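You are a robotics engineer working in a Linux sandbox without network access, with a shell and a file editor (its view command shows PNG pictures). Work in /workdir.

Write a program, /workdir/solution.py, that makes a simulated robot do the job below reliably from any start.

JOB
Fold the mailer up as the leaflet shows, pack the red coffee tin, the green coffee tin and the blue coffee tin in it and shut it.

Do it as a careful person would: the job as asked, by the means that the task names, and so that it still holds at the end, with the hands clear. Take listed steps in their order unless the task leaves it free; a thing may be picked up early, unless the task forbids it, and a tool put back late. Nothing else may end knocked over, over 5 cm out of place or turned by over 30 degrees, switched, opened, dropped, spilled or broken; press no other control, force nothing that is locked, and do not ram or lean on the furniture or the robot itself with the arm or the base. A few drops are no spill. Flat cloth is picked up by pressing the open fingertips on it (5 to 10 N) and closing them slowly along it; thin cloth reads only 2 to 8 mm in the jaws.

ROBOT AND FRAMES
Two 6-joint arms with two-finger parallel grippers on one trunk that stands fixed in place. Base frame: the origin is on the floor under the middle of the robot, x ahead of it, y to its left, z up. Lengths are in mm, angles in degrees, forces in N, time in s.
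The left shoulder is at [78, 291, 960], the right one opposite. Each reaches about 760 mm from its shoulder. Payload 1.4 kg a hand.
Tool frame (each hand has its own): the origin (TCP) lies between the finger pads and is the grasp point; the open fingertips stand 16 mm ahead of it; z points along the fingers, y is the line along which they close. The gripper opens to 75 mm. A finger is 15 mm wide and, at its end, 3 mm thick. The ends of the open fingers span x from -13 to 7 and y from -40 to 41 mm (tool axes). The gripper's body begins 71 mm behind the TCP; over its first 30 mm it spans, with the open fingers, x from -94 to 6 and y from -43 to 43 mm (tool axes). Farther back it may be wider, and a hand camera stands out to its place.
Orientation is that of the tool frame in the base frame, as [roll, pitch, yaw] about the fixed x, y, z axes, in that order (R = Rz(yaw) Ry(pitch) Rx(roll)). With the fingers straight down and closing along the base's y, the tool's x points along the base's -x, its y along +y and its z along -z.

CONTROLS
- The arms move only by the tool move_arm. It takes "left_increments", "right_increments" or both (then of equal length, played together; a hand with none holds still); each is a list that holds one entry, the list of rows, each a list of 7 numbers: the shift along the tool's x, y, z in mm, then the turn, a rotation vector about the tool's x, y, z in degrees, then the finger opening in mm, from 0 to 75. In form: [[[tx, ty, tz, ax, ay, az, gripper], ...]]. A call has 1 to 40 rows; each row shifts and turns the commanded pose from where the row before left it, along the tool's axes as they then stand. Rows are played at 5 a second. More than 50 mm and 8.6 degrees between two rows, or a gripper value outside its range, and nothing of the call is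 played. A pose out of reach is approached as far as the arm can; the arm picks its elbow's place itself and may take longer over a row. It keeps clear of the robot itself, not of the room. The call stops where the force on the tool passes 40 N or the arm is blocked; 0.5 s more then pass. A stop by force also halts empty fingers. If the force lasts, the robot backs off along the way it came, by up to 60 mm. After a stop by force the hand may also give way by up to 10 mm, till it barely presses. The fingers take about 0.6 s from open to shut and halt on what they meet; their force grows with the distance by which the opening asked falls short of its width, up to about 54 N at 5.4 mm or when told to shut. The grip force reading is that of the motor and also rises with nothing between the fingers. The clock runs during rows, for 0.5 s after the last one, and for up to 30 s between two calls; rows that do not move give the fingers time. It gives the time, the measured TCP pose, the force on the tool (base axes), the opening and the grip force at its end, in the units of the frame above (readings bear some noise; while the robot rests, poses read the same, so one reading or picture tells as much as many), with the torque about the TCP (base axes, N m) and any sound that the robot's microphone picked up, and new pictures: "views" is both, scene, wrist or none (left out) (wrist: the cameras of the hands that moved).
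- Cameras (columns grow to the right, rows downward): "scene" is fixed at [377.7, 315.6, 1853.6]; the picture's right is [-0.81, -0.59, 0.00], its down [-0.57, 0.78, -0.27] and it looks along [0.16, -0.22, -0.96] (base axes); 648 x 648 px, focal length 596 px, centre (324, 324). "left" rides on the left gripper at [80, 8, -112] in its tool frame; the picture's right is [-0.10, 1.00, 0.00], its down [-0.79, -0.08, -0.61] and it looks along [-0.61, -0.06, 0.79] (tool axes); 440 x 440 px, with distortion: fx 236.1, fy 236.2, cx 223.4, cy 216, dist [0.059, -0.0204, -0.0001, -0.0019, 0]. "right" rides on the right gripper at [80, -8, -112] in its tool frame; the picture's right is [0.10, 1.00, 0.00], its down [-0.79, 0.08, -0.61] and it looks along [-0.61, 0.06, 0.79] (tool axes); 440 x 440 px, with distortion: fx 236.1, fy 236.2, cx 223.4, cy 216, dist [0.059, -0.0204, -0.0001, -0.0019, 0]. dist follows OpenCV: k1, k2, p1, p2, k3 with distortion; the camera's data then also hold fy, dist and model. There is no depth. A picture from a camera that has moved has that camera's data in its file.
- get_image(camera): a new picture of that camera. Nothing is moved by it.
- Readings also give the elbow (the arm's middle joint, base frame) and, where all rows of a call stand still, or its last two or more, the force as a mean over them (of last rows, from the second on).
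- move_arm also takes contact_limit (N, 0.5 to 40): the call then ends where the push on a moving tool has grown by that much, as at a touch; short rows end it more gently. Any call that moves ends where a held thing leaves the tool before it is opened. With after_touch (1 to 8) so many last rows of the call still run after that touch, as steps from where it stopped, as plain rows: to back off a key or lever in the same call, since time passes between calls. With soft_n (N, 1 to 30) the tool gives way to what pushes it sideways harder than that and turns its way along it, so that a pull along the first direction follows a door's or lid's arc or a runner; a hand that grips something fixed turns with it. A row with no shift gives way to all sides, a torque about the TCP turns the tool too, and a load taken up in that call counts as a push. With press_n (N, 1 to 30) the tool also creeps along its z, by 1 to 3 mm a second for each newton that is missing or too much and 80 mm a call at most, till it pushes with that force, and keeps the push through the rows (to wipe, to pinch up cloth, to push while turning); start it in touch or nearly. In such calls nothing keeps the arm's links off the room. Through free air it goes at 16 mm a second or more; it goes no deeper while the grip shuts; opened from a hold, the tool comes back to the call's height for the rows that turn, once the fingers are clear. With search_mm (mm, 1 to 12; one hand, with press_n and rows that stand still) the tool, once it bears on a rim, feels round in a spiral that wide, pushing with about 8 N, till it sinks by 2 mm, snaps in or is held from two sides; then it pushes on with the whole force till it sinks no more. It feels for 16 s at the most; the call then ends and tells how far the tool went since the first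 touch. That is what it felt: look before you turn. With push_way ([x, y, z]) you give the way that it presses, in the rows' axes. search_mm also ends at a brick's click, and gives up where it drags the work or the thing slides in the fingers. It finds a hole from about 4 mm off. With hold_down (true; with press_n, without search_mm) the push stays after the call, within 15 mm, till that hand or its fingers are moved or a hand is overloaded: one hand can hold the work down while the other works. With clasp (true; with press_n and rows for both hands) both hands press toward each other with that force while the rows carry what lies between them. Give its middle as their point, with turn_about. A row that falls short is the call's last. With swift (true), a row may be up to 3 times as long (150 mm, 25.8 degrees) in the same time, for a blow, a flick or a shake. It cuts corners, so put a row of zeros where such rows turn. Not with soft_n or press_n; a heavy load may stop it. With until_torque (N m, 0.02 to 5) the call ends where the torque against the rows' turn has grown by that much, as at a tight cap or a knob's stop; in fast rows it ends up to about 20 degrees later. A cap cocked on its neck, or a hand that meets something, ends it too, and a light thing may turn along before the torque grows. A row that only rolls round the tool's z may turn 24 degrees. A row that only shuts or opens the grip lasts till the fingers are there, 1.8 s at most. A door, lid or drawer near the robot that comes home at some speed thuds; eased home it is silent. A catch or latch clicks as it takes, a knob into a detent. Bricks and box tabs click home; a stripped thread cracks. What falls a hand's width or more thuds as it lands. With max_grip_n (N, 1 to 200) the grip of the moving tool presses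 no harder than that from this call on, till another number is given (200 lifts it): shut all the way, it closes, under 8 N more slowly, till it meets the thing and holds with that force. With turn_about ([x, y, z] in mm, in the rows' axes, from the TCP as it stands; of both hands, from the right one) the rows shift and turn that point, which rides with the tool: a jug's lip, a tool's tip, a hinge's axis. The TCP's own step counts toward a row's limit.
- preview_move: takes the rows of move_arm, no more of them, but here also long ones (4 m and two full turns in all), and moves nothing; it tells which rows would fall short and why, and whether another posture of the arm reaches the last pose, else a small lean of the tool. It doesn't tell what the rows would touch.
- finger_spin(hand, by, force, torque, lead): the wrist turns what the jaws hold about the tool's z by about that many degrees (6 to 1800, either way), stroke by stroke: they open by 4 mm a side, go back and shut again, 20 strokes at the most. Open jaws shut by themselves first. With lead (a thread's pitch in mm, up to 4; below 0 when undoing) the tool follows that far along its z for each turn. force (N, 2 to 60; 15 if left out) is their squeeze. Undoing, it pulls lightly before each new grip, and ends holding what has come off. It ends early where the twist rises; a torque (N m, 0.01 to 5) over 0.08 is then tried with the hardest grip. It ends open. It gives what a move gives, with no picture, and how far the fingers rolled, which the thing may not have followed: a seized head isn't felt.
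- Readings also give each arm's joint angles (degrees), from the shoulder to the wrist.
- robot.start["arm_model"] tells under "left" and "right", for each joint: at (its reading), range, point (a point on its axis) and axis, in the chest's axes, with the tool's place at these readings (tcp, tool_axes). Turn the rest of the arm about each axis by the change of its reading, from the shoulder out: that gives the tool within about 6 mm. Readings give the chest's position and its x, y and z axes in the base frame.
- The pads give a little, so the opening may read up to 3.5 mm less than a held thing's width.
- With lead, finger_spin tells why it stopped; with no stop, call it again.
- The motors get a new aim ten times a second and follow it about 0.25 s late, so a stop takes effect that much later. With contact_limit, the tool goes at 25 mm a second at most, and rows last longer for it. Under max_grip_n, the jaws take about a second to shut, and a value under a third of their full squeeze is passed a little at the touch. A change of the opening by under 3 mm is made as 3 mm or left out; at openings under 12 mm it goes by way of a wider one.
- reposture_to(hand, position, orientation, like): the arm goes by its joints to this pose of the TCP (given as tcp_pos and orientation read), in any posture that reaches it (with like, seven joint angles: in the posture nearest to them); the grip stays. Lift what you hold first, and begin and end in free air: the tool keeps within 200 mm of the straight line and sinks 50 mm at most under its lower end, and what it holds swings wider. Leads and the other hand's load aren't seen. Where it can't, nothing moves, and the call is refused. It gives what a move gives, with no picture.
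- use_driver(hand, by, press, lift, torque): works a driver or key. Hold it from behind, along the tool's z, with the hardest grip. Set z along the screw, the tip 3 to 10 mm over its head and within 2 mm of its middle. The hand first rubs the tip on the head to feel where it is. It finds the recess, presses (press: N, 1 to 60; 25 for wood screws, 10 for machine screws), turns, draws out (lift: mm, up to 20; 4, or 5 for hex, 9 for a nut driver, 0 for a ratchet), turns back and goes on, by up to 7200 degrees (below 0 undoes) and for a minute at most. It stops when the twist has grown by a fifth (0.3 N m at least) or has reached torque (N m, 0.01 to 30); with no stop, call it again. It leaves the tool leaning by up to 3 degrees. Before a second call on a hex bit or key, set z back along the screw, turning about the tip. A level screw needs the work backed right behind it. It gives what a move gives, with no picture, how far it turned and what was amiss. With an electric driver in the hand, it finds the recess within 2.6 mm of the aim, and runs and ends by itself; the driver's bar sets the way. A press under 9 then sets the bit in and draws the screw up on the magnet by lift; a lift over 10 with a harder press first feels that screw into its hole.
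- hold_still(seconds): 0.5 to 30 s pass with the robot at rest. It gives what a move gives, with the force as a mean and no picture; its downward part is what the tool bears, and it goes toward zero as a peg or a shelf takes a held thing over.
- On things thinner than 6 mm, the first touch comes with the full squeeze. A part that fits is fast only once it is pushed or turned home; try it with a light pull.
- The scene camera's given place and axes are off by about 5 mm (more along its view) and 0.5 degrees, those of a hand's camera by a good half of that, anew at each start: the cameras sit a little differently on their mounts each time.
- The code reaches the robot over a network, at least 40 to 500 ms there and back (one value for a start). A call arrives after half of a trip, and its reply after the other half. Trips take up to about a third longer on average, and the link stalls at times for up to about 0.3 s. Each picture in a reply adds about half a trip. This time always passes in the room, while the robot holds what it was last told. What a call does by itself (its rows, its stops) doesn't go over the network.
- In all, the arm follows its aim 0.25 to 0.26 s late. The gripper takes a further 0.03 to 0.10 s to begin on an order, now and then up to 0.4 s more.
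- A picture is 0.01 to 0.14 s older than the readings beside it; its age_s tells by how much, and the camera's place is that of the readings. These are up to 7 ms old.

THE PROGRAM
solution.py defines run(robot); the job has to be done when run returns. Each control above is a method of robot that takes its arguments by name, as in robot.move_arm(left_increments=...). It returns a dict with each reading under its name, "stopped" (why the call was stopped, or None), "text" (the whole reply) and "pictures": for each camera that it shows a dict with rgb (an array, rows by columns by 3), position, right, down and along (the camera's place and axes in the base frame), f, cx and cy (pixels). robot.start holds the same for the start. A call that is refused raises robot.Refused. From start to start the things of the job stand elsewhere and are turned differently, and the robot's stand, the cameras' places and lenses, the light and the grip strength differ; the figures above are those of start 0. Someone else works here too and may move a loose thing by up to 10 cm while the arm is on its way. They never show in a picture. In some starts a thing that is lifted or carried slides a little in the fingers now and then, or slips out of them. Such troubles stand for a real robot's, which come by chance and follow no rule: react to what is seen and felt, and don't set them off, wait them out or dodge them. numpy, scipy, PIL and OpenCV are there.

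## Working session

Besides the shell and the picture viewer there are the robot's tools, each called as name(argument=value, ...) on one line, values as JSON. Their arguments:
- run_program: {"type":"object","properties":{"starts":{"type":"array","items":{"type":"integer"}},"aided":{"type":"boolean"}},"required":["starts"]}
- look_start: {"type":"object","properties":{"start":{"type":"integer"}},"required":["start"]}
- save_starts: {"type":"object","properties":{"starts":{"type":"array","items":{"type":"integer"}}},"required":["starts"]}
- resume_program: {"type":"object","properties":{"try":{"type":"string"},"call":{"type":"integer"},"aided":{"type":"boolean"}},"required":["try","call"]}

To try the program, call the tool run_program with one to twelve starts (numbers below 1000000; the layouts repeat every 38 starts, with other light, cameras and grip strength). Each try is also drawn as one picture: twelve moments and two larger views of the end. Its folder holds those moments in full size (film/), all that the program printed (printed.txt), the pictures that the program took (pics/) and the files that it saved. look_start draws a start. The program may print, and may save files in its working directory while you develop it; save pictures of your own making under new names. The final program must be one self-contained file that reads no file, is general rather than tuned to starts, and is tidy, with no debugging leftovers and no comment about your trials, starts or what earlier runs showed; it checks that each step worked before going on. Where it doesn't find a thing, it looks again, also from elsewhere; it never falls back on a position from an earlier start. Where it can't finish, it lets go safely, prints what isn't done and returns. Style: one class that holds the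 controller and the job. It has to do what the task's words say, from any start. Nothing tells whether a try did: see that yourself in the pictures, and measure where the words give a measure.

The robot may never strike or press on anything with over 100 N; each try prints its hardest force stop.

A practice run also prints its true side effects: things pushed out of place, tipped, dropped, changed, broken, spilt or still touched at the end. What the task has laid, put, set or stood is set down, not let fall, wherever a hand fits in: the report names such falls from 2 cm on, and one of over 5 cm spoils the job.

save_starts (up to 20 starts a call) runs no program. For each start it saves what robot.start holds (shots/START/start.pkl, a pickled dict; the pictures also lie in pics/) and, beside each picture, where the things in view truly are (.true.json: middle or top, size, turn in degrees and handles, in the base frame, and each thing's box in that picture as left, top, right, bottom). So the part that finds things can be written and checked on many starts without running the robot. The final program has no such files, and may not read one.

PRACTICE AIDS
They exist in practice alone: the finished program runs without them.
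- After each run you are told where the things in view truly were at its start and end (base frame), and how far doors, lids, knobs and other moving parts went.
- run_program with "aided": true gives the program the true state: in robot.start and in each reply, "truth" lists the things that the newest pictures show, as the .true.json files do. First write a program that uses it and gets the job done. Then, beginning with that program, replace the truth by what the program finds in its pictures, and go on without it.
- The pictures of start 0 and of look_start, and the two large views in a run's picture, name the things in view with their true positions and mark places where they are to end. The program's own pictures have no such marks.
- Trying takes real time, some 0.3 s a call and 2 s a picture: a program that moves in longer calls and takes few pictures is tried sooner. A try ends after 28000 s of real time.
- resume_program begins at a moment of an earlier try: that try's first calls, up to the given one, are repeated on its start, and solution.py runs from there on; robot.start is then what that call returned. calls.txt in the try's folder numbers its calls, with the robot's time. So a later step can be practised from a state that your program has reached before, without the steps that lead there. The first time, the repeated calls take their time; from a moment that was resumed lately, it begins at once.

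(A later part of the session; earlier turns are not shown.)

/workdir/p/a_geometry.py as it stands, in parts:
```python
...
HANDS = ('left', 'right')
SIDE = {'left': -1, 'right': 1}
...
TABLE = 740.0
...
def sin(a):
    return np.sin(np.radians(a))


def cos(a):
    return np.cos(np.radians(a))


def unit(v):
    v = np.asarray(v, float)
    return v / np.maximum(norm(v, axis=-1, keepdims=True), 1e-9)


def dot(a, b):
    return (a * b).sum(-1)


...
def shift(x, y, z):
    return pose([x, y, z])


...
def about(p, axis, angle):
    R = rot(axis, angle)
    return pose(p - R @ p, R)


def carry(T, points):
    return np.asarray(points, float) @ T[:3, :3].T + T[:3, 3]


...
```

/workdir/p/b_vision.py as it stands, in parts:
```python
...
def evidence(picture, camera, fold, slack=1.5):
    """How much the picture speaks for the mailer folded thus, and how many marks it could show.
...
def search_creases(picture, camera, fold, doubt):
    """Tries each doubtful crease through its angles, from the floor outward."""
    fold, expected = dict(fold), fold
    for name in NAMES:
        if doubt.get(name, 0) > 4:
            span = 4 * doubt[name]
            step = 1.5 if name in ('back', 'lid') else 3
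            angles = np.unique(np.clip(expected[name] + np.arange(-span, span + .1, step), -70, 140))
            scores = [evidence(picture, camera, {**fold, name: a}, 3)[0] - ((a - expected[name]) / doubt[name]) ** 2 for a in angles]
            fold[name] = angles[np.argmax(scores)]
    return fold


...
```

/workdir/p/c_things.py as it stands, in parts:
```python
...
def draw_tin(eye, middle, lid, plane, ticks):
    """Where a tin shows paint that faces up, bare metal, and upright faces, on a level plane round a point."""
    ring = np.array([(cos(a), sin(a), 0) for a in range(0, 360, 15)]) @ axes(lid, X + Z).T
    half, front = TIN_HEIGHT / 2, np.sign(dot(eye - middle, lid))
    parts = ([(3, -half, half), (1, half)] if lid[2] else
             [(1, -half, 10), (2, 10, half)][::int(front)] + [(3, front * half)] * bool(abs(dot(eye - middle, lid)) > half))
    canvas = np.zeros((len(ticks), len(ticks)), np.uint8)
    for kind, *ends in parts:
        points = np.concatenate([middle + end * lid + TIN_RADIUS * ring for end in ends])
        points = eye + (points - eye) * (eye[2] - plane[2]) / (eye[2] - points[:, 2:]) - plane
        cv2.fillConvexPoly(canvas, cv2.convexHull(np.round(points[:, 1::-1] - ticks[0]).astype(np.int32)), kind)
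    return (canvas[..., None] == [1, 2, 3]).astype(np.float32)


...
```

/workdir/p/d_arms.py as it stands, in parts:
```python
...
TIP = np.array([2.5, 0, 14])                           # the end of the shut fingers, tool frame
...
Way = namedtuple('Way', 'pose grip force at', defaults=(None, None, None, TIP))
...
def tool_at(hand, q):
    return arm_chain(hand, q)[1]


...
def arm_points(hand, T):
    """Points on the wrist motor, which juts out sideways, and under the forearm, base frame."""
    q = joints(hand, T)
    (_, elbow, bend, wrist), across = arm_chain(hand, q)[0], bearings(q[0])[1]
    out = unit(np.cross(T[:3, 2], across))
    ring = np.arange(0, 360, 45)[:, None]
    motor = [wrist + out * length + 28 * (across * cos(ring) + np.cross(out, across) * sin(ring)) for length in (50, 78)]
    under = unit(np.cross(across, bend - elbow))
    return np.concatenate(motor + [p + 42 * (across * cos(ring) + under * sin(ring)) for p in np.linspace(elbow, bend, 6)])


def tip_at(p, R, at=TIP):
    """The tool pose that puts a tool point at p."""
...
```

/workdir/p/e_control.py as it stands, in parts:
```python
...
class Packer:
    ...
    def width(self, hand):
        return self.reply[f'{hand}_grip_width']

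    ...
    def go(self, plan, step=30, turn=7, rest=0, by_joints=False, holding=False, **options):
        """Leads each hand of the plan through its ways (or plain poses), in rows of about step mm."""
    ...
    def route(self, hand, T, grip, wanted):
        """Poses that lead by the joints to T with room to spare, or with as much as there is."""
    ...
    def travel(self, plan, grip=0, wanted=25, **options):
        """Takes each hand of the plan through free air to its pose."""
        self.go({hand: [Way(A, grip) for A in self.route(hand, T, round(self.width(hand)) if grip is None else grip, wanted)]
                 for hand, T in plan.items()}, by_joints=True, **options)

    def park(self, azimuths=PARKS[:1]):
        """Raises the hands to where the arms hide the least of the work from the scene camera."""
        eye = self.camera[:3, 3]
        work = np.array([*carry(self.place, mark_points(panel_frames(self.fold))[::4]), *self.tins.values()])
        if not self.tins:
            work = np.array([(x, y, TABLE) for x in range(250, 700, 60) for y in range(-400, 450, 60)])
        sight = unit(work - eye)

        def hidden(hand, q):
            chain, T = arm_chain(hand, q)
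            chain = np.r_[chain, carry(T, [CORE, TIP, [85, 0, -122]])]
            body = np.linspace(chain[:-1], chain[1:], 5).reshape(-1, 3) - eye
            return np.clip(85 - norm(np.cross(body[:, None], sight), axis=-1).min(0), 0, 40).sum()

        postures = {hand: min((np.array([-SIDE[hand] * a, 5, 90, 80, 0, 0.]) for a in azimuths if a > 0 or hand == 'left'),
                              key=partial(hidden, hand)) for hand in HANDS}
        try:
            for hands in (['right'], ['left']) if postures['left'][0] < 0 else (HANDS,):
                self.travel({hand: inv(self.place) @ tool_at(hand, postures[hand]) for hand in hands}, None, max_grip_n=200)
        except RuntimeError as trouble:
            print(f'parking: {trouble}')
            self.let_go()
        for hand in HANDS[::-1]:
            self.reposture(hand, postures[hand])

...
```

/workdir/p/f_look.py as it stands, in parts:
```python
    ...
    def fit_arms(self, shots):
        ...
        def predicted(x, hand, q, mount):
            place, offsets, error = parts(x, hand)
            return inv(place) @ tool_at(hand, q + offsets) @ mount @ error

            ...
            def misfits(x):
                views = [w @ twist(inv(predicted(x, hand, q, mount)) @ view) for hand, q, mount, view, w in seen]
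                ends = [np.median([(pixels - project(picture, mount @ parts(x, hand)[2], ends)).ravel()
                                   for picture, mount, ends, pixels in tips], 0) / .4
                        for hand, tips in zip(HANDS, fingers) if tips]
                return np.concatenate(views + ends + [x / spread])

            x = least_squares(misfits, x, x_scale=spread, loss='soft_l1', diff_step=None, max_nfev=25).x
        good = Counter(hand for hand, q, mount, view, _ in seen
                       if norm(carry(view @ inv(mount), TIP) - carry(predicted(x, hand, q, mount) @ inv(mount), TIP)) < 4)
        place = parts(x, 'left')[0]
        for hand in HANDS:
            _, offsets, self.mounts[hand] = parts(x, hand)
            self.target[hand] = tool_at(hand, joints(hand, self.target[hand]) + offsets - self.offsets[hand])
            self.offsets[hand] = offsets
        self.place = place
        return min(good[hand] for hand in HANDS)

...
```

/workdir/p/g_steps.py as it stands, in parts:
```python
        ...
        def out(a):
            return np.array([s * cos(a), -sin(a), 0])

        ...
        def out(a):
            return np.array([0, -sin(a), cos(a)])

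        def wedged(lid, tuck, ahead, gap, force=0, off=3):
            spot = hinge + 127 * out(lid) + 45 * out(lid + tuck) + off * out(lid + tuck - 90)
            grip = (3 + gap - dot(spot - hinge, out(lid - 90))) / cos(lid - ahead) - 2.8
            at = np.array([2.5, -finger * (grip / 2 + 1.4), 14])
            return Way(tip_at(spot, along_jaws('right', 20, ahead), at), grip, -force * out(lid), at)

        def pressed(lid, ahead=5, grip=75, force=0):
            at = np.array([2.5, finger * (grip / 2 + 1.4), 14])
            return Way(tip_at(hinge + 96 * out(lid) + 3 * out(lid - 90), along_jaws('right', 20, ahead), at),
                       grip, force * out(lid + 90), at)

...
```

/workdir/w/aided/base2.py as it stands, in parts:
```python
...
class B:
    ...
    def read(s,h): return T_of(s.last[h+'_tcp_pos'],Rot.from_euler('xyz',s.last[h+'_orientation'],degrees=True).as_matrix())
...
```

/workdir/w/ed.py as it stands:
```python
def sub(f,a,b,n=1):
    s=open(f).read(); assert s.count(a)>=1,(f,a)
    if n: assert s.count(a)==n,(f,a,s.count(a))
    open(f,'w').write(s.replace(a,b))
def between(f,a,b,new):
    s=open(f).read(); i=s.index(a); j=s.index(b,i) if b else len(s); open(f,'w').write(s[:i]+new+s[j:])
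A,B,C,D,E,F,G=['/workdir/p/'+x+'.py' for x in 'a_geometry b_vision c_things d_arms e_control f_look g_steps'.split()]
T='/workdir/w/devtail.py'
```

```bash
cd /workdir && sed -n 1400,1740p solution.py
```

```text
        self.go({hand: [Way(grip=0)]}, rest=4, max_grip_n=28)
        self.check(self.width(hand) > 1, 'the front wall was missed')
        self.go({hand: [Way(T, 0, -16 * Z)]}, step=4)

    def release_front(self, hand):
        T = self.aim(hand)
        self.go({hand: [T, Way(T, 26), T, T, T @ shift(0, 0, -60), shift(SIDE[hand] * 70, 0, 10) @ T @ shift(0, 0, -90)]},
                step=20, max_grip_n=200)

    def drag(self, moves):
        """Takes the mailer through these moves with a fingertip on each flat side panel."""
        places = [self.place @ D for D in (moves[0], moves[len(moves) // 2], moves[-1])]

        def way(spot):
            return unit(carry(moves[-1], spot) - spot)

        def hold(hand, spot, turn, lean, spin):
            azimuth = joints(hand, places[1] @ pose(spot, axes(-Z, X)))[0]
            T = tip_at(spot, leaning(azimuth - place_of(self.place)[2] + turn, lean, spin))
            room = min(self.room(hand, shift(0, 0, z) @ T, 0, 30, place)
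                       for place, z in zip(places + places[::2], (0, 0, 0, 90, 90)))
            dig = digging(hand, self.place @ T, self.place[:3, :3] @ way(spot))
            cost = 14 * max(dig - .2, 0) + 3 * max(-dig - .4, 0) + abs(np.array([lean, turn, spin, spot[1]])) @ [.08, .03, .01, .03]
            return min(room, 18) - cost, T

        holds = {hand: max((hold(hand, np.array([SIDE[hand] * 145, y, 3.]), turn, lean, spin)
                            for y in (0, -45) for lean in (0, 12, 25, 38) for turn in (0, -40, 40, -80, 80)
                            for spin in (0, -60, 60)), key=lambda h: h[0])[1] for hand in HANDS}
        self.travel({hand: shift(0, 0, 90) @ T for hand, T in holds.items()})
        self.confirm()
        self.go({hand: [shift(0, 0, 11) @ T] for hand, T in holds.items()})
        self.go({hand: [T, Way(T, 0, -11 * Z)] for hand, T in holds.items()}, step=4, rest=1)
        push = {hand: 6 * way(carry(T, TIP)) - 11 * Z for hand, T in holds.items()}
        for D in moves[1:] + moves[-1:]:
            self.go({hand: [Way(D @ T, 0, push[hand])] for hand, T in holds.items()}, step=8, rest=1)
            lag = {hand: (carry(D @ T, TIP) - carry(self.now(hand), TIP)) * [1, 1, 0] for hand, T in holds.items()}
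            for hand in HANDS:
                change = .2 * lag[hand] + .5 * (self.load(hand)[0][2] - 11) * Z
                push[hand] = np.clip(push[hand] + change, [-11, -11, -20], [11, 11, -6])
            if max(map(norm, lag.values())) > 28:
                break
        ends = {hand: pose(-lag[hand]) @ D @ T for hand, T in holds.items()}
        self.go({hand: [Way(T, 0, -11 * Z), T, shift(0, 0, 12) @ T] for hand, T in ends.items()}, step=6)
        self.go({hand: [shift(0, 0, 90) @ T] for hand, T in ends.items()})
        return D

    def slide(self, moves):
        """Takes the mailer through these moves by its front wall."""
        places = [self.place @ D for D in (moves[0], moves[len(moves) // 2], moves[-1])]

        def hold(hand, out, lean):
            T = tip_at([SIDE[hand] * out, -66.5, 45], along_jaws(hand, lean))
            room = min(self.room(hand, shift(0, 0, z) @ T, 30, 35, place) for place in places for z in (0, 60))
            return min(room, 16) - .05 * abs(lean - 15) - .05 * abs(out), hand, T

        _, hand, T = max((hold(h, out, lean) for h in HANDS for out in (-45, 45, 65) for lean in (0, 15, 30, 45)),
                         key=lambda h: h[0])
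        aside = shift(0, -55 * cos(self.fold['front']), 0)
        self.travel({hand: shift(0, 0, 60) @ aside @ T}, 30)
        self.confirm()
        self.go({hand: [aside @ T, T]}, step=15, rest=1)
        self.go({hand: [Way(grip=0)]}, rest=4, max_grip_n=20)
        self.go({hand: [D @ T for D in moves]}, step=12, rest=2)
        T = moves[-1] @ T
        self.go({hand: [Way(T, 30), T, T, shift(0, 0, 60) @ T]}, step=20, max_grip_n=200)
        return moves[-1]

    def bring_to_station(self, name):
        """Moves the mailer to where the arms have reach and room for this step."""
        for _ in range(4):
            station = self.choose_station(name)
            if station is None:
                return
            here = place_of(self.place)
            count = 2 + int((norm((station - here)[:2]) + 2.5 * abs(station - here)[2]) / 25)
            moves = [inv(self.place) @ on_table(*(here + (station - here) * t)) for t in np.linspace(0, 1, count)]
            self.place = self.place @ (self.slide if self.fold['front'] > 70 else self.drag)(moves)
            self.look()

    # ------------------------------------------------------------ folding the tray

    def lift_edge(self, name):
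        """Bends a flat panel up a little: one finger pins its crease while the other rolls its edge up."""
        panel, (*edge, beyond, roll) = PANELS[name], EDGES[name]
        out, axis = panel.out, np.cross(panel.out, Z)
        edge = np.array([*edge, 0.]) + (0, 9, -9)[self.attempt % 3] * axis
        length = dot(edge - panel.hinge, out)
        grip = length + beyond - 2 * (self.attempt % 2)

        def hold(hand, across, ahead):
            R = rot(axis, -5) @ axes(-across * sin(ahead) - Z * cos(ahead), across)
            inner = np.array([np.interp(ahead, [-10, -5, 5, 10], [-1, 2.5, 2.5, 6]),
                              -np.sign(R[:, 1] @ out) * grip / 2, 14])
            T = tip_at(edge + 7 * out, R, inner * [1, -1, 1])
            rolled = about(edge - (grip - 7) * out, axis, roll + 5) @ shift(*-7 * out) @ T
            room = min(self.room(hand, A, grip, 45) for A in (T, shift(0, 0, 70) @ T, rolled, shift(0, 0, 40) @ rolled))
            return min(room, 8) - .8 * abs(ahead) + .001 * self.reach(hand, self.place @ T), hand, T, inner

        _, hand, T, inner = max((hold(h, across, ahead) for h in HANDS for across in (axis, -axis)
                                 for ahead in range(-30, 31, 5)), key=lambda h: h[0])
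        outer = inner * [1, -1, 1]
        self.travel({hand: shift(0, 0, 70) @ T}, grip)
        self.confirm()
        self.go({hand: [shift(0, 0, 10) @ T]}, rest=1)
        self.go({hand: [T, Way(T, grip, -8 * Z, outer)]}, step=3, rest=1)
        for _ in range(4):
            T = self.now(hand)
            self.go({hand: [Way(about(carry(T, outer), axis, .7) @ T, grip, -22 * Z - 3 * out, inner)]}, step=5, rest=1)
            force, torque = self.load(hand)
            if 1000 * dot(torque, axis) < -grip / 7 * max(force[2], 1):
                break
        self.go({hand: [Way(shift(*-3.5 * out) @ self.aim(hand), 0, -22 * Z - 5 * out, inner)]}, rest=6, max_grip_n=12)
        self.check(self.width(hand) > length - 8, 'the edge was missed')
        inner = inner * [1, self.width(hand) / grip, 1]
        pivot = np.r_[carry(self.now(hand), inner)[:2], carry(self.aim(hand), inner)[2]]
        T = tip_at(pivot, self.now(hand)[:3, :3], inner)
        self.expect({name: 14}, 4)
        self.go({hand: [Way(about(pivot, axis, a) @ T, 0, -23 * Z - 4 * out, inner) for a in (0, .7, 1.4, 2.2, 3.5, 5, roll)]},
                turn=2.5, rest=1)
        held, T = self.width(hand) > length - 10, self.aim(hand)
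        if held:
            self.done.add(name)
        else:
            self.expect({name: 0}, 8)
        self.go({hand: [Way(T, 0, -12 * Z, inner), Way(T, grip), T, shift(0, 0, 6) @ T]}, step=12, rest=1)
        self.go({hand: [shift(0, 0, 40) @ T]}, max_grip_n=200)
        self.check(held, 'the edge slipped from the fingers')

    def behind_back(self, angle, out, radius=None):
        """The left fingertip behind the back wall, or behind the lid that hangs on it."""
        radius = radius or np.interp(angle, [40, 90, 120, 143], [134, 150, 145, 120])
        R = across_jaws('left', np.interp(angle, [30, 90, 130], [52, 40, 30]),
                        np.interp(angle, [15, 45, 80], [25, 15, 0]), np.interp(angle, [90, 150], [0, 10]))
        return tip_at([-out, 66.5 + radius * cos(angle), 1.5 + radius * sin(angle)], R)

    def raise_back(self):
        """Gets a finger under the lid by its lifted wing and swings the back wall up."""
        low = np.array([2.5, 39, 14])

        def wedge(angle, out):
            R = rot(X, max(angle - 10, 0) / 2) @ across_jaws('left', 66, 22)
            return Way(tip_at([-out, 66.5 + 134 * cos(angle), 1.5 + 134 * sin(angle)], R, low), 75)

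        flat = self.fold['back'] < 18
        self.done.discard('left wing')
        self.travel({'left': wedge(15, 180).pose if flat else self.behind_back(15, 180)}, 75 * flat)
        self.pin('right', [(75, -25, 110), (75, -25, 3)], across_jaws('right', 50, 30), 22)
        self.expect({'back': 56}, 30, {'left wing': 6})
        if flat:
            self.go({'left': [wedge(4, 170), wedge(.6, 162)]}, step=8, rest=1)
            self.go({'left': [wedge(.6, 140), wedge(1, 115), wedge(5, 105), wedge(8, 95)]}, step=8)
            self.go({'left': [wedge(a, 95) for a in np.linspace(8, 78, 7)[1:]]}, step=12)
            self.go({'left': [wedge(55, 95), wedge(32, 100), wedge(28, 175)]}, step=15)
        self.go({'left': [Way(grip=0), self.behind_back(10, 175), self.behind_back(4, 165)]}, rest=1)
        sweep = [self.behind_back(a, 105 if a < 40 else 88) for a in np.linspace(4, 108, 10)]
        self.go({'left': sweep}, step=13, rest=1)
        self.go({'left': sweep[:2:-1] + [self.behind_back(38, 200)]}, step=20)
        self.unpin('right', (70, 0, 50))

    def crease_back(self):
        """Presses the back wall far over, so that it stays upright when let go."""
        start = min(self.fold['back'] - 17, 40)
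        self.travel({'left': self.behind_back(start, 200)})
        self.pin('right', [(143, -35, 80), (143, -35, 3)], across_jaws('right', 45, 10), 24)
        self.expect({'back': 84}, 20)
        self.expect({'lid': 1}, 0)
        self.expect({'left back ear': -31, 'right back ear': -31}, 15)
        self.go({'left': [self.behind_back(a, 88) for a in np.linspace(start, 143, 11)]}, step=14, rest=1)
        self.go({'left': [self.behind_back(a, 88, r) for a, r in ((146, 90), (143, 62), (140, 52))]}, step=12, rest=1)
        for a, force in ((150, 10), (160, 18), (163, 26)):
            push = force * np.array([0, -sin(a), cos(a)])
            self.go({'left': [Way(self.behind_back(a - 5, 88, 52), 0, push)]}, step=6, rest=2)
        self.go({'left': [self.behind_back(a, 88, 52) for a in np.linspace(150, 60, 9)]
                 + [self.behind_back(40, 88, 70), self.behind_back(40, 200, 75)]}, step=15)
        self.unpin('right', (60, 0, 110))

    def raise_front(self):
        """Lifts the front wall by its edge and presses it far over."""
        higher = (1, 3, 0)[self.attempt % 3]

        def arc(angle, radius, wall=0, inward=0, onward=0):
            T = tip_at([79, -66.5 - radius * cos(angle), 1.5 + radius * sin(angle) + higher * (angle < 20)],
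                       along_jaws('right', 27, np.interp(angle, [60, 120], [22, 10])))
            return Way(T, 0, rot(X, -wall) @ [0, inward, onward])

        self.travel({'right': shift(0, 0, 100) @ arc(2, 75).pose})
        self.pin('left', [(-55, -15, 110), (-55, -15, 30), (-55, 22, 3)], along_jaws('left', 27, 16), 25)
        self.done.discard('front')
        self.expect({'front': 90}, 40)
        self.expect({'left front ear': -38, 'right front ear': -38}, 20)
        self.go({'right': [arc(8, 74), arc(2, 72)]}, step=20, rest=1)
        higher += self.clear_table('right')
        self.go({'right': [arc(2, 61), arc(2, 60, 13, 5)]}, step=5, rest=1)
        self.go({'right': [arc(12, 59, 22, 5, 3), arc(25, 57, 35, 4, 4.5)]}, step=5, rest=1)
        self.go({'right': [arc(40, 54, 48, 2, 4.5), arc(55, 51, 62, 1, 4.5), arc(70, 50, 75, 0, 4.5),
                           arc(85, 50, 90, 0, 4.5)] + [arc(a, 50, a, 0, 5) for a in (100, 115, 130)]}, step=8, rest=1)
        for a, force in ((145, 10), (155, 18), (163, 25)):
            self.go({'right': [arc(a - 3, 50, a, 0, force)]}, step=6, rest=2)
        self.go({'right': [arc(a, 50) for a in (150, 130, 110, 90, 70, 60)] + [shift(0, -10, 70) @ arc(60, 50).pose]},
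                step=15)
        self.unpin('left', (0, -15, 70), (-30, -40, 130))

    def fold_ear(self, hand, wall):
        """Swings an ear far in, so that it stays square when let go."""
        s, f = SIDE[hand], 1 if wall == 'back' else -1
        hinge, flat, inward = np.array([105 * s, 67.3 * f, 23.5]), s * X, -f * Y

        def arc(a):
            R = (across_jaws(hand, np.interp(a, [40, 160], [58, 50]), np.interp(a, [40, 160], [25, 52]))
                 if wall == 'back' else along_jaws(hand, 45, np.interp(a, [60, 160], [5, -12])))
            return tip_at(hinge + 42 * (flat * cos(a) + inward * sin(a)) + 4 * (flat * sin(a) - inward * cos(a)), R)

        behind = self.place @ tip_at([s * 120, f * 138, 24], arc(0)[:3, :3])
        room = min(self.reach(hand, behind), self.keep_off(carry(behind, hand_points(hand, 0))).min())
        far = self.rehearsal is None and (room > 8 or self.attempt > 0 or self.fold[f'{hand} {wall} ear'] < -52)
        start, x, y = (-62, 120, 138) if far else (-32, 140, 120 if wall == 'back' else 127)
        path = ([(215, 0, 90), (205, y - 15, 45), (185, y, 24), (x, y, 24)] if wall == 'back' else
                [(x, -y, 100), (x, -y, 24)])
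        path = [tip_at([s * x, y, z], arc(0)[:3, :3]) for x, y, z in path]
        self.travel({hand: path[0]})
        self.pin_floor(OTHER[hand], 40, 18)
        self.expect({f'{hand} {wall} ear': 86}, 40)
        self.go({hand: path[1:]})
        self.go({hand: [arc(a) for a in np.linspace(start, 172, 14)]}, step=14, rest=1)
        self.go({hand: [arc(a) for a in np.linspace(172, 65, 5)[1:]] + [shift(s * 50, -f * 10, 70) @ arc(65)]}, step=20)
        self.unpin_floor(OTHER[hand])

    def square_wall(self, wall):
        """Nudges a wall upright again that its ears have pushed outward."""
        f, x = (1, 92) if wall == 'back' else (-1, 65)
        R = across_jaws('right', 58) if wall == 'back' else along_jaws('right', 35, 15)
        path = [tip_at([x, f * (73.5 + 44 * cos(a)), 1.5 + 44 * sin(a)], R) for a in (60, 85, 105)]
        path = ([tip_at([205, 0, 110], R), tip_at([205, 100, 50], R)] if wall == 'back' else
                [shift(0, 0, 60) @ path[0]]) + path
        self.travel({'right': path[0]})
        self.pin_floor('left', 50, 18)
        self.expect({wall: 89}, 8)
        self.go({'right': path[1:] + path[-2::-1]}, step=15)
        self.unpin_floor('left')
        self.done.add(f'square {wall}')

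    def push_wing_back(self, hand):
        """Pushes a wing, or the lid that leans in with it, out of the side panel's way."""
        def at(y):
            return tip_at([SIDE[hand] * 138, y, 135], across_jaws(hand, 50, 0, 10))

        depth = 92 if self.fold[f'{hand} wing'] > 10 else 57
        self.travel({hand: at(5)})
        self.pin_floor(OTHER[hand], 35 if self.locked() else 50, 22)
        self.expect({f'{hand} wing': 0}, 10 * (depth > 60))
        self.go({hand: [at(30), at(depth)]}, step=10, rest=2)
        self.go({hand: [at(30), shift(SIDE[hand] * 20, 0, 0) @ at(5)]}, step=20)

    def crease_top(self, hand):
        """Raises a side panel, clamps its inner crease straight and bends the stiffer crease next to that."""
        s, higher = SIDE[hand], (0, 2, -1)[self.attempt % 3]

        def rise(a, radius, lean, pitch=0, inward=0, onward=0):
            T = tip_at([s * (108.3 + radius * cos(a)), -22, 1.5 + radius * sin(a) + higher * (a < 10)],
                       across_jaws(hand, lean) @ rot(Y, -pitch))
            return Way(T, 0, rot(Y, -s * (a + 8)) @ [-s * inward, 0, onward])

        def held(wall, top=0, back=0):
            crease = [s * (108.3 + 62 * cos(wall)), -45, 1.5 + 62 * sin(wall)]
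            return tip_at(crease, across_jaws(hand, 90 - wall - top) @ rot(Y, -6)) @ shift(0, 0, -back)

        self.travel({hand: shift(0, 0, 70) @ rise(0, 142, 28).pose})
        self.go({hand: [rise(4, 142, 28), rise(1, 140, 28)]}, step=15, rest=1)
        higher += self.clear_table(hand)
        self.go({hand: [rise(1, 130, 28), rise(1, 129, 28, 0, 3)]}, step=5, rest=1)
        self.go({hand: [rise(8, 127, 30, 0, 3, 1), rise(16, 124, 36, 0, 3, 1.5), rise(28, 119, 44, 0, 2, 1.5)]}, step=7)
        self.go({hand: [rise(42, 112, 52), rise(55, 106, 54), rise(68, 94, 54, 8), rise(78, 84, 55, 16),
                        rise(88, 79, 55, 22)]}, step=12, rest=1)
        self.go({hand: [rise(60, 95, 54, 10), rise(30, 115, 52), rise(30, 155, 48), Way(held(47, 0, 90), 75)]}, step=20)
        self.go({hand: [held(47, 0, 40), Way(held(47, 0, 12), 50), Way(held(47), 30)]}, step=10, rest=1)
        self.go({hand: [Way(grip=0)]}, rest=4, max_grip_n=36)
        self.check(self.width(hand) > 1, 'the side panel was missed')
        self.go({hand: [held(47 - 11 * t, 70 * t) for t in np.linspace(0, 1, 11)[1:]]}, turn=4, rest=2)
        self.done.add(f'{hand} top')
        self.go({hand: [held(38, 55), held(40, 40)]}, turn=5)
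        self.go({hand: [Way(grip=45), Way(grip=45), held(40, 40, 95)]}, step=20, max_grip_n=200)

    def roll_side(self, hand):
        """Raises a side wall, rolls its inner wall over the ears and presses the tabs home."""
        s, upper = SIDE[hand], np.sign(across_jaws(hand, 50)[2, 1])

        def tool(x, z, lean, pitch, grip, force=np.zeros(3)):
            at = np.array([2.5, upper * (grip / 2 + 1.4), 13])
            return Way(tip_at([s * x, -22, z], across_jaws(hand, lean) @ rot(Y, -pitch), at), grip, force, at)

        def rise(a, grip=50):
            """The upper finger behind the inner wall's crease, and the lower one under the outer wall."""
            return tool(108.3 + 79 * cos(a), 1.5 + 79 * sin(a), 55, np.interp(a, [40, 90], [10, 22]), grip)

        def roll(a, radius=42, force=0):
            """One finger pushes the inner wall round while the other backs the outer wall."""
            x = 108.3 - 6.8 * sin(a / 2) - radius * sin(a) + 3 * cos(a)
            z = 64.6 + 6.8 * cos(a / 2) + radius * cos(a) + 3 * sin(a)
            low, backing = np.interp(a, [90, 120, 150, 180], [42, 38, 28, 22.6]), np.interp(a, [75, 110], [116, 111.5])
            lean = min(angle_of(z - low, backing - x), 55)
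            grip = min(max((backing - x) / cos(lean), (z - 56) / sin(max(lean, 1))) - 2.8, 75)
            return tool(x, z, lean, 22, grip, force * np.array([-s * max(cos(a - 18), 0), 0, -sin(a - 18)]))

        self.push_wing_back(hand)
        self.done = self.done - {'square back', 'square front', f'{hand} inner'} | {f'{hand} raised'}
        self.expect({f'{hand} wall': 50, f'{hand} top': 20, f'{hand} inner': 20}, 20)
        self.maybe = [{f'{hand} {k}': a for k, a in state.items()} for state in
                      (LOCKED, {'wall': 55, 'top': 45, 'inner': 55}, {'wall': 0, 'top': 0, 'inner': 0})]
        if f'{hand} top' not in self.done:
            self.crease_top(hand)
        self.travel({hand: rise(42).pose @ shift(0, 0, -75)}, 50, 12)
        self.go({hand: [rise(42), rise(55), rise(70), rise(85), rise(93, 40)]}, step=12, rest=1)
        self.go({hand: [roll(a, 13, 4) for a in (55, 70, 85)]}, step=4, rest=1)
        self.go({hand: [roll(100, 13, 5), roll(115, 13, 5), roll(130, 14, 5)]}, step=4, rest=1)
        self.check(self.now(hand)[2, 3] < self.aim(hand)[2, 3] + 15, 'the fingers are caught on the side wall')
        clicks, T = self.clicks, shift(0, 0, 8) @ roll(180).pose
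        rocked = about(np.array([s * 111, 0, 30]), Y, s * 11) @ T
        self.go({hand: [roll(140, 24, 2), roll(150, 36), roll(160)]}, step=5, rest=1)
        self.go({hand: [Way(T, 0)]}, step=6, rest=5, max_grip_n=28)
        for _ in range(4):
            if self.width(hand) > 10.5:
                self.go({hand: [rocked, rocked, rocked, T]}, turn=2.5, rest=2, max_grip_n=28)
        self.go({hand: [T]}, rest=2, max_grip_n=14)
        for force in (20, 26):
            if self.clicks == clicks:
                self.go({hand: [Way(T, 0, -force * Z)]}, step=4, rest=3)
        self.go({hand: [shift(0, 0, -4) @ T]}, step=4)
        if self.clicks > clicks or self.rehearsal is not None:
            self.expect({'front': 89.3, 'back': 89.3, **{f'{hand} {k}': a for k, a in LOCKED.items()}}, 0)
            self.maybe = []
        else:
            self.go({hand: [roll(a) for a in (160, 140, 120, 100)]}, step=8, max_grip_n=200)
        self.go({hand: [Way(grip=75 if self.maybe else 34)]}, rest=1, max_grip_n=200)
        T = self.aim(hand)
        self.go({hand: [T @ shift(0, 0, -55), shift(s * 30, -25, 45) @ T @ shift(0, 0, -55)]}, step=20)
        self.unpin_floor(OTHER[hand])

    # ------------------------------------------------------------ packing

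    def opening_at(self, point):
        return 68 if self.in_mailer(point) else 75
```

```bash
cd /workdir && sed -n 1740,2030p solution.py
```

```text
        return 68 if self.in_mailer(point) else 75

    def best_grasp(self, hand, middle, lean, turns, colour):
        """The room and the pose of the best grasp of a tin, of those with these azimuths."""
        def rated(turn):
            T = pose(middle, leaning(turn, lean))
            room = min(self.room(hand, shift(0, 0, z) @ T, self.opening_at(middle), 12, but=colour) for z in (0, 85))
            return min(room, 12) - .02 * abs(turn - np.mean(turns)), T

        return max(map(rated, turns), key=lambda grasp: grasp[0])

    def table_grasp(self, hand, middle, lean, colour):
        ahead = joints(hand, self.place @ pose(middle, axes(-Z, X)))[0] - place_of(self.place)[2]
        return self.best_grasp(hand, middle, lean, ahead + np.arange(-60, 61, 15), colour)

    def set_aside(self, hand, height, lean, colour):
        """The pose at which the hand sets a tin down on free table beside the mailer."""
        best = self.place[:3, 3] * [0, 1, 1] + [380, -SIDE[hand] * 280, 0]
        spots = [np.array([x, y, TABLE]) for x in np.arange(max(self.nearest, 310), 600, 30) for y in range(-380, 560, 30)]
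        spots = [p for p in spots if self.keep_off(p, colour) > TIN_RADIUS + 15
                 and card_distance(self.fold, carry(inv(self.place), [p])) > TIN_RADIUS + 30]
        grasps = [self.table_grasp(hand, carry(inv(self.place), p) + height * Z, lean, colour)
                  for p in sorted(spots, key=lambda p: norm(p - best))[:40]]
        room, T = max(grasps, key=lambda grasp: grasp[0] - .02 * norm(carry(self.place, grasp[1][:3, 3]) - best),
                      default=(-99, None))
        self.check(room > -3, 'there is no room to set the tin down')
        return T

    def plan_carry(self, colour):
        """The hand, and the poses at which it takes an upright tin and sets it down.

        A tin that is too far off to go straight into the mailer is first brought nearer.
        """
        middle = carry(inv(self.place), self.tins[colour]) - (TIN_HEIGHT / 2 - 7) * Z
        hand = 'right' if middle[0] > -60 else 'left'
        spots = np.array([(x, y) for x in range(-56, 57, 4) for y in range(-17, 11, 3)])
        spot = max(spots, key=lambda p: min([57] + [norm(p - other) for other in self.packed.values()])
                   - .1 * norm(p - SPOTS[colour]))

        def inside(lean):
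            return self.best_grasp(hand, np.r_[spot, TIN_HEIGHT / 2 + 9] + 3 * SIDE[hand] * X, lean,
                                   90 + 90 * SIDE[hand] + np.arange(-20, 21, 5), colour)

        takes = [(lean, *self.table_grasp(hand, middle, lean, colour)) for lean in range(0, 51, 5)]
        plans = [(min(room, there) - .05 * lean, take, put)
                 for lean, room, take in takes if room > 0 and lean <= 35 for there, put in [inside(lean)]]
        room, take, put = max(plans, key=lambda plan: plan[0], default=(-1, None, None))
        if room > 1:
            return hand, take, put
        lean, room, take = max(takes, key=lambda t: t[1] - .15 * t[0])
        self.check(room > -3, f'the {colour} tin is out of reach')
        return hand, take, self.set_aside(hand, TIN_HEIGHT / 2 + 6, lean, colour)

    def plan_righting(self, hand, colour, lid):
        """The poses at which the hand takes a tin that lies on its side and sets it down nearly upright.

        Where the wrist cannot turn it that far, the tin is first laid down in a better place.
        """
        middle, plans = carry(inv(self.place), self.tins[colour]) - TIN_RADIUS * Z, []
        for lean in range(-30, 51, 5):
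            room, take = self.table_grasp(hand, middle, lean, colour)
            plans.append((min(room, 5) - 2, room, take, lean, 0))
            for side in range(0, 360, 90):
                turns = angle_of(lid[1], lid[0]) + side + np.arange(-12, 13, 6)
                room, take = self.best_grasp(hand, middle, lean, turns, colour)
                turn = np.clip(lean + 75 * cos(side), -25, 47) - lean
                turn *= abs(turn) > 54
                plans.append((min(room, 5) + .05 * abs(turn) - .005 * abs(lean), room, take, lean, turn))
        _, room, take, lean, turn = max(plans, key=lambda plan: plan[0])
        self.check(room > -3, f'the {colour} tin is out of reach')
        return take, self.set_aside(hand, TIN_HEIGHT / 2 * sin(abs(turn)) + TIN_RADIUS * cos(turn), lean + turn, colour)

    def pack(self, colour):
        """Carries a tin into the mailer, or to where it is easier to take."""
        if colour not in self.tins:
            self.search_tins(colour)
        hand, take, put = self.plan_carry(colour)
        self.travel({hand: shift(0, 0, 40) @ take @ shift(0, 0, -40)}, 75, rest=1, views='wrist')
        lid, grip = self.sight_tin(hand, colour), self.opening_at(take[:3, 3])
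        if lid[2] > .5:
            take[:3, 3] = carry(inv(self.place), self.tins[colour]) - (TIN_HEIGHT / 2 - 7) * Z
        else:
            take, put = self.plan_righting(hand, colour, lid)
            self.travel({hand: shift(0, 0, 70) @ take}, 75)
        self.go({hand: [Way(shift(0, 0, 70) @ take, grip), shift(0, 0, 25) @ take, take]}, step=15, rest=2)
        self.check(norm((self.now(hand) - take)[:3, 3]) < 13, f'the hand is held up over the {colour} tin')
        self.go({hand: [Way(grip=0)]}, rest=6, max_grip_n=30)
        width = self.width(hand)
        self.check((49 if lid[2] > .5 else 31) < width < 61, f'the {colour} tin was missed')
        del self.tins[colour]
        self.held = np.array([(TIN_RADIUS * cos(a), TIN_RADIUS * sin(a), z - TIN_HEIGHT / 2 - 7)
                              for a in range(0, 360, 45) for z in (0, TIN_HEIGHT)]) @ take[:3, :3]
        self.go({hand: [shift(0, 0, 33) @ take, shift(0, 0, 80) @ take]}, step=15, holding=True)
        self.travel({hand: shift(0, 0, 85) @ put}, None, holding=True)
        self.check(self.width(hand) > width - 6, f'the {colour} tin was lost')
        self.go({hand: [shift(0, 0, 14) @ put, shift(0, 0, 5) @ put]}, step=15, rest=1, holding=True)
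        self.go({hand: [put]}, step=3, rest=2, holding=True)
        self.check(self.width(hand) > width - 6, f'the {colour} tin was lost')
        if self.in_mailer(put[:3, 3]):
            self.packed[colour] = self.now(hand)[:2, 3]
        self.held = NOTHING
        self.go({hand: [Way(grip=self.opening_at(put[:3, 3]))]}, rest=3, max_grip_n=200)
        self.go({hand: [shift(0, 0, 75) @ put]})

    # ------------------------------------------------------------ shutting

    def lid_frame(self, angle=None):
        """What takes a point of the upright lid to its place at this angle, or as the lid stands."""
        return about(np.array([0, 66.5, 64.5]), X, self.fold['lid'] if angle is None else angle)

    def fold_wing(self, hand):
        """Takes a wing by its faces and turns it in, then pushes it far over."""
        s, lid = SIDE[hand], self.lid_frame()
        hinge, finger = np.array([97.2 * s, 67.5, 132]), np.sign(along_jaws(hand, 0)[1, 1])
        start = np.clip(self.fold[f'{hand} wing'], 0, 70)

        def out(a):
            return np.array([s * cos(a), -sin(a), 0])

        def held(a):
            return lid @ tip_at(hinge + 30 * out(a), along_jaws(hand, 58, 0, a))

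        def pushed(a, force=3.5):
            grip = np.interp(a, [75, 100], [10, 30])
            at = np.array([2.5, finger * (grip / 2 + 1.4), 14])
            spot = hinge + np.interp(a, [75, 105], [32, 42]) * out(a) + 3 * out(a - 90) + [0, np.interp(a, [100, 160], [0, 6]), -4]
            return Way(lid @ tip_at(spot, along_jaws(hand, 58, 0, np.interp(a, [75, 130], [70, 80])), at),
                       grip, force * out(a + 90), at)

        self.travel({hand: held(start) @ shift(0, 0, -50)}, 50)
        self.hold_front(OTHER[hand])
        self.expect({f'{hand} wing': 50}, 25)
        self.go({hand: [held(start)]}, step=20, rest=1)
        self.go({hand: [Way(grip=0)]}, rest=5, max_grip_n=20)
        self.check(self.width(hand) > 1, 'the wing was missed')
        self.go({hand: [held(a) for a in np.linspace(start, 70, 8)]}, rest=1)
        self.go({hand: [pushed(a) for a in np.linspace(80, 172, 12)]}, step=10, rest=2, max_grip_n=200)
        self.expect({f'{hand} wing': 91}, 0 if f'{hand} wing folded' in self.done else 4)
        self.maybe = [] if f'{hand} wing folded' in self.done else [{f'{hand} wing': a} for a in (10, 35, 55)]
        self.done.add(f'{hand} wing folded')
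        last = pushed(100).pose
        self.go({hand: [pushed(a, 0) for a in np.linspace(154, 100, 4)]
                 + [shift(s * 12, -8, 0) @ last, shift(s * 25, -55, 25) @ last]}, step=20)
        self.travel({hand: tip_at([s * 215, -65, 150], along_jaws(hand, 20))})
        self.release_front(OTHER[hand])

    def fold_tuck(self):
        """Takes the tuck flap by its faces and rolls it over."""
        hinge, lid, start = np.array([0, 66.5, 191.5]), self.fold['lid'], np.clip(self.fold['tuck'], 0, 50)
        upright = tip_at(hinge + [62, 0, 30], axes([-cos(35), 0, -sin(35)], -Z))

        def held(tuck, lid):
            return self.lid_frame(lid) @ about(hinge, X, tuck) @ upright

        self.travel({'right': held(start, lid) @ shift(0, 0, -70)}, 50)
        self.hold_front('left')
        self.expect({'tuck': 50}, 25, {'lid': 8})
        self.go({'right': [held(start, lid)]}, step=20, rest=1)
        self.go({'right': [Way(grip=0)]}, rest=5, max_grip_n=25)
        self.check(self.width('right') > 1, 'the tuck flap was missed')
        self.go({'right': [held(start + (70 - start) * t, lid * (1 - t)) for t in np.linspace(.1, 1, 10)]
                 + [held(85, -5), held(95, -12), held(103, -18)]}, rest=1)
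        self.go({'right': [held(90, -10), held(70, 0), held(52, 3)]}, rest=1)
        self.go({'right': [Way(grip=36), Way(grip=36), held(52, 3) @ shift(0, 0, -55)]}, max_grip_n=200)
        self.release_front('left')

    def shut_lid(self):
        """Bends the tuck flap in with one finger, brings the lid down with the other and presses it home."""
        hinge, finger = np.array([35, 66.5, 64.5]), np.sign(along_jaws('right', 0)[1, 1])

        def out(a):
            return np.array([0, -sin(a), cos(a)])

        def wedged(lid, tuck, ahead, gap, force=0, off=3):
            spot = hinge + 127 * out(lid) + 45 * out(lid + tuck) + off * out(lid + tuck - 90)
            grip = (3 + gap - dot(spot - hinge, out(lid - 90))) / cos(lid - ahead) - 2.8
            at = np.array([2.5, -finger * (grip / 2 + 1.4), 14])
            return Way(tip_at(spot, along_jaws('right', 20, ahead), at), grip, -force * out(lid), at)

        def pressed(lid, ahead=5, grip=75, force=0):
            at = np.array([2.5, finger * (grip / 2 + 1.4), 14])
            return Way(tip_at(hinge + 96 * out(lid) + 3 * out(lid - 90), along_jaws('right', 20, ahead), at),
                       grip, force * out(lid + 90), at)

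        lid, upright = (self.fold['lid'], False) if self.lid_lowered() else (0, True)
        bends = [(1, 50, 12, 14, 0), (4, 56, 11, 12, 3), (8, 72, 9, 10, 5), (12, 92, 7, 7, 5), (15, 106, 5, 3, 5),
                 (17, 119, 3, -1, 5)]
        gain = np.interp(lid, [35, 55], [1, .2])
        bends = [wedged(lid + gain * a, tuck, lid + gain * a + ahead - a, gap, force)
                 for a, tuck, ahead, gap, force in bends if upright or tuck > min(self.fold['tuck'], 100) - 16]
        first = (pressed(50) if lid > 66 else
                 wedged(lid + 1, 50 if upright else min(self.fold['tuck'], 100), lid + 14, 14, 0, 22 if upright else 14))
        self.travel({'right': shift(70, 0, 10) @ first.pose}, first.grip)
        if upright:
            self.hold_front('left')
        else:
            self.confirm()
        self.expect({'lid': 42, 'tuck': 70}, 8)
        self.maybe = [{'lid': 2, 'tuck': 55}, {'lid': 66, 'tuck': 105}, SHUT]
        self.go({'right': [first]})
        if lid <= 66:
            self.go({'right': bends}, step=6, rest=1)
            if upright:
                self.release_front('left')
            for angles, force in (((28, 40), 4), ((50, 58), 3), ((63, 68), 2)):
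                if angles[0] > lid + 15 * gain:
                    self.go({'right': [wedged(a, 119, a - 14, -1, force) for a in angles]}, step=5.5, turn=4, rest=1)
            self.go({'right': [pressed(70, 40, 44, 3), pressed(72, 25, 52, 4)]}, step=5, turn=4)
        self.go({'right': [pressed(74, force=4)]}, step=5, turn=4, rest=1)
        self.go({'right': [pressed(a, force=5) for a in (78, 84, 88)]}, step=5, rest=1)
        if carry(self.now('right'), pressed(88).at)[2] < 82:
            self.go({'right': [pressed(89, force=14)]}, step=5, rest=3)
        if carry(self.now('right'), pressed(88).at)[2] < 73:
            self.expect(SHUT, 4)
            self.maybe = [{'lid': 45, 'tuck': 65}, {'left wing': 0}, {'right wing': 0}]
        self.go({'right': [pressed(89), pressed(80), pressed(50), shift(120, 0, 60) @ pressed(50).pose]}, step=8)

    # ------------------------------------------------------------ the job

    def steps(self):
        """The steps in their order, each with how it is done and how it is seen to be done."""
        steps = []

        def add(name, is_done, *act):
            steps.append((name, partial(*act), is_done))

        def past(crease, least):
            return lambda: self.fold[crease] > least

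        def lifted(name):
            corners = carry(panel_frames(self.fold)[NAMES.index(name)], PANELS[name].outline)
            return name in self.done or corners[:, 2].max() > 25

        def squared(wall):
            return self.locked() or f'square {wall}' in self.done and self.fold[wall] > 84

        for name in EDGES:
            add(f'lift the {name} edge', partial(lifted, name), self.lift_edge, name)
        add('raise the back wall', past('back', 42), self.raise_back)
        add('crease the back wall', past('back', 68), self.crease_back)
        add('raise the front wall', past('front', 68), self.raise_front)
        for hand in HANDS[::-1]:
            for wall in ('back', 'front'):
                add(f'fold the {hand} {wall} ear', past(f'{hand} {wall} ear', 62), self.fold_ear, hand, wall)
        for wall in ('back', 'front'):
            add(f'square the {wall} wall', partial(squared, wall), self.square_wall, wall)
        for hand in HANDS[::-1]:
            add(f'lock the {hand} side', lambda hand=hand: hand in self.locked(), self.roll_side, hand)
        for colour in COLOURS:
            add(f'pack the {colour} tin', lambda colour=colour: colour in self.packed, self.pack, colour)
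        for hand in HANDS:
            add(f'fold the {hand} wing', past(f'{hand} wing', 74), self.fold_wing, hand)
        add('fold the tuck flap', past('tuck', 35), self.fold_tuck)
        add('shut the lid', past('lid', 80), self.shut_lid)
        return steps

    def undone(self):
        return [(name, act) for name, act, is_done in self.steps() if not is_done()]

    def see_to(self, name, act):
        """Makes one attempt at a step, and looks at what has come of it."""
        self.attempt = self.attempts[name]
        self.attempts[name] += 1
        if self.attempt == TRIES or self.lid_lowered() and act.func != self.shut_lid:
            raise LookupError(f'could not {name}')
        try:
            self.bring_to_station(name)
            act()
        except RuntimeError as trouble:
            print(f'{name}: {trouble}')
            self.let_go()
            if self.fold['back'] > 30:
                wings = {f'{hand} wing': 12 if self.fold[f'{hand} wing'] > 60 else 5 for hand in HANDS}
                self.doubt = {'lid': 3, 'tuck': 3, **wings, **self.doubt}
        self.look()

    def work(self):
        try:
            self.calibrate()
            self.rehearse()
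            while self.undone():
                self.see_to(*self.undone()[0])
            print('The mailer is folded, packed and shut.')
        except (LookupError, RuntimeError, self.robot.Refused) as trouble:
            self.let_go()
            print(f'Stopped: {trouble}. Not done: {", ".join(name for name, _ in self.undone())}.')


def run(robot):
    Packer(robot).work()
```

```bash
cd /workdir && cat > w/tidy1.py <<'EOF'
exec(open('w/ed.py').read())
sub(B, """            scores = [evidence(picture, camera, {**fold, name: a}, 3)[0] - ((a - expected[name]) / doubt[name]) ** 2 for a in angles]
""", """            scores = [evidence(picture, camera, {**fold, name: a}, 3)[0] - ((a - expected[name]) / doubt[name]) ** 2
                      for a in angles]
""")
sub(C, """    parts = ([(3, -half, half), (1, half)] if lid[2] else
             [(1, -half, 10), (2, 10, half)][::int(front)] + [(3, front * half)] * bool(abs(dot(eye - middle, lid)) > half))
""", """    face = [(3, front * half)] if abs(dot(eye - middle, lid)) > half else []
    parts = [(3, -half, half), (1, half)] if lid[2] else [(1, -half, 10), (2, 10, half)][::int(front)] + face
""")
sub(D, """    motor = [wrist + out * length + 28 * (across * cos(ring) + np.cross(out, across) * sin(ring)) for length in (50, 78)]
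    under = unit(np.cross(across, bend - elbow))
    return np.concatenate(motor + [p + 42 * (across * cos(ring) + under * sin(ring)) for p in np.linspace(elbow, bend, 6)])
""", """    motor = [wrist + out * length + 28 * (across * cos(ring) + np.cross(out, across) * sin(ring))
             for length in (50, 78)]
    under = unit(np.cross(across, bend - elbow))
    forearm = [p + 42 * (across * cos(ring) + under * sin(ring)) for p in np.linspace(elbow, bend, 6)]
    return np.concatenate(motor + forearm)
""")
sub(E, """        self.go({hand: [Way(A, grip) for A in self.route(hand, T, round(self.width(hand)) if grip is None else grip, wanted)]
                 for hand, T in plan.items()}, by_joints=True, **options)
""", """        routes = {hand: self.route(hand, T, round(self.width(hand)) if grip is None else grip, wanted)
                  for hand, T in plan.items()}
        self.go({hand: [Way(A, grip) for A in route] for hand, route in routes.items()}, by_joints=True, **options)
""")
sub(E, """        postures = {hand: min((np.array([-SIDE[hand] * a, 5, 90, 80, 0, 0.]) for a in azimuths if a > 0 or hand == 'left'),
                              key=partial(hidden, hand)) for hand in HANDS}
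""", """        def choices(hand):
            return [np.array([-SIDE[hand] * a, 5, 90, 80, 0, 0.]) for a in azimuths if a > 0 or hand == 'left']

        postures = {hand: min(choices(hand), key=partial(hidden, hand)) for hand in HANDS}
""")
sub(E, """                self.travel({hand: inv(self.place) @ tool_at(hand, postures[hand]) for hand in hands}, None, max_grip_n=200)
""", """                self.travel({hand: inv(self.place) @ tool_at(hand, postures[hand]) for hand in hands}, None,
                            max_grip_n=200)
""")
sub(F, """        good = Counter(hand for hand, q, mount, view, _ in seen
                       if norm(carry(view @ inv(mount), TIP) - carry(predicted(x, hand, q, mount) @ inv(mount), TIP)) < 4)
""", """        good = Counter(hand for hand, q, mount, view, _ in seen
                       if norm(carry((view - predicted(x, hand, q, mount)) @ inv(mount), TIP)) < 4)
""")
sub(G, """        self.go({hand: [T, Way(T, 26), T, T, T @ shift(0, 0, -60), shift(SIDE[hand] * 70, 0, 10) @ T @ shift(0, 0, -90)]},
                step=20, max_grip_n=200)
""", """        away = shift(SIDE[hand] * 70, 0, 10) @ T @ shift(0, 0, -90)
        self.go({hand: [T, Way(T, 26), T, T, T @ shift(0, 0, -60), away]}, step=20, max_grip_n=200)
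""")
sub(G, """            cost = 14 * max(dig - .2, 0) + 3 * max(-dig - .4, 0) + abs(np.array([lean, turn, spin, spot[1]])) @ [.08, .03, .01, .03]
""", """            awkward = abs(np.array([lean, turn, spin, spot[1]])) @ [.08, .03, .01, .03]
            cost = 14 * max(dig - .2, 0) + 3 * max(-dig - .4, 0) + awkward
""")
sub(G, """        self.go({hand: [Way(about(pivot, axis, a) @ T, 0, -23 * Z - 4 * out, inner) for a in (0, .7, 1.4, 2.2, 3.5, 5, roll)]},
                turn=2.5, rest=1)
""", """        self.go({hand: [Way(about(pivot, axis, a) @ T, 0, -23 * Z - 4 * out, inner)
                        for a in (0, .7, 1.4, 2.2, 3.5, 5, roll)]}, turn=2.5, rest=1)
""")
sub(G, """        spots = [np.array([x, y, TABLE]) for x in np.arange(max(self.nearest, 310), 600, 30) for y in range(-380, 560, 30)]
""", """        spots = [np.array([x, y, TABLE])
                 for x in np.arange(max(self.nearest, 310), 600, 30) for y in range(-380, 560, 30)]
""")
sub(G, """            spot = hinge + np.interp(a, [75, 105], [32, 42]) * out(a) + 3 * out(a - 90) + [0, np.interp(a, [100, 160], [0, 6]), -4]
""", """            spot = (hinge + np.interp(a, [75, 105], [32, 42]) * out(a) + 3 * out(a - 90)
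                    + [0, np.interp(a, [100, 160], [0, 6]), -4])
""")
sub(G, """        first = (pressed(50) if lid > 66 else
                 wedged(lid + 1, 50 if upright else min(self.fold['tuck'], 100), lid + 14, 14, 0, 22 if upright else 14))
""", """        tuck, off = (50, 22) if upright else (min(self.fold['tuck'], 100), 14)
        first = pressed(50) if lid > 66 else wedged(lid + 1, tuck, lid + 14, 14, 0, off)
""")
EOF
python3 w/tidy1.py; cat w/build.py; tail -3 p/e_control.py; head -3 p/f_look.py
```

```text
"""build.py [final] [until=..] [watch=a,b] [shots=1] [resume=try@call]"""
import sys,glob,pickle
o=dict(a.split('=') for a in sys.argv[1:] if '=' in a)
src=''.join(open(f).read() for f in sorted(glob.glob('/workdir/p/[a-g]_*.py')))
if 'final' not in sys.argv:
    res=None
    if 'resume' in o:
        t,c=o['resume'].split('@'); res=pickle.load(open(glob.glob(f'/workdir/runs/{t}*/states.pkl')[0],'rb'))[int(c)]
    src+=f"\nRESUME={res!r}\nUNTIL={o.get('until')!r}\nWATCH={o.get('watch','').split(',')!r}\nRETRIES={int(o.get('retries',99))}\nSHOTS={int(o.get('shots',1))}\n"+open('/workdir/w/devtail.py').read()
compile(src,'solution.py','exec'); open('/workdir/solution.py','w').write(src)
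                    waiting.remove(hand)
                except RuntimeError as trouble:
                    print(f'backing the {hand} hand out: {trouble}')
    # ------------------------------------------------------------ looking

    def snap(self, camera='scene'):
```

```bash
cd /workdir && echo "" >> p/e_control.py && python3 w/build.py final && awk 'length>120{print FNR": "$0}' solution.py; python3 -m pyflakes solution.py 2>&1 | head; grep -n "truth\|open(\|pickle\|imwrite\|save" solution.py; diff <(cat w/p_bak13/[a-g]_*.py) solution.py | grep -c '^[<>]'; timeout 500 python3 w/mock2.py 32 35 2>&1 | tail -20
```

```text
python3.13: No module named pyflakes
51
The mailer is folded, packed and shut.
32 calls 323 t 1016 cpu 36 [lift right: [400 210 -75]] [raise fron: [430 170 -80]] [square bac: [370 100 -85]] red:r20 green:r0 blue:r10 [shut lid: [390 50 -90]]
  tins 2 3
The mailer is folded, packed and shut.
35 calls 313 t 1003 cpu 31 [lift front: [400 220 -75]] [raise fron: [430 180 -80]] [square bac: [380 180 -85]] [pack red t: [390 50 -85]] red:r20 green:r0 blue:r0
```

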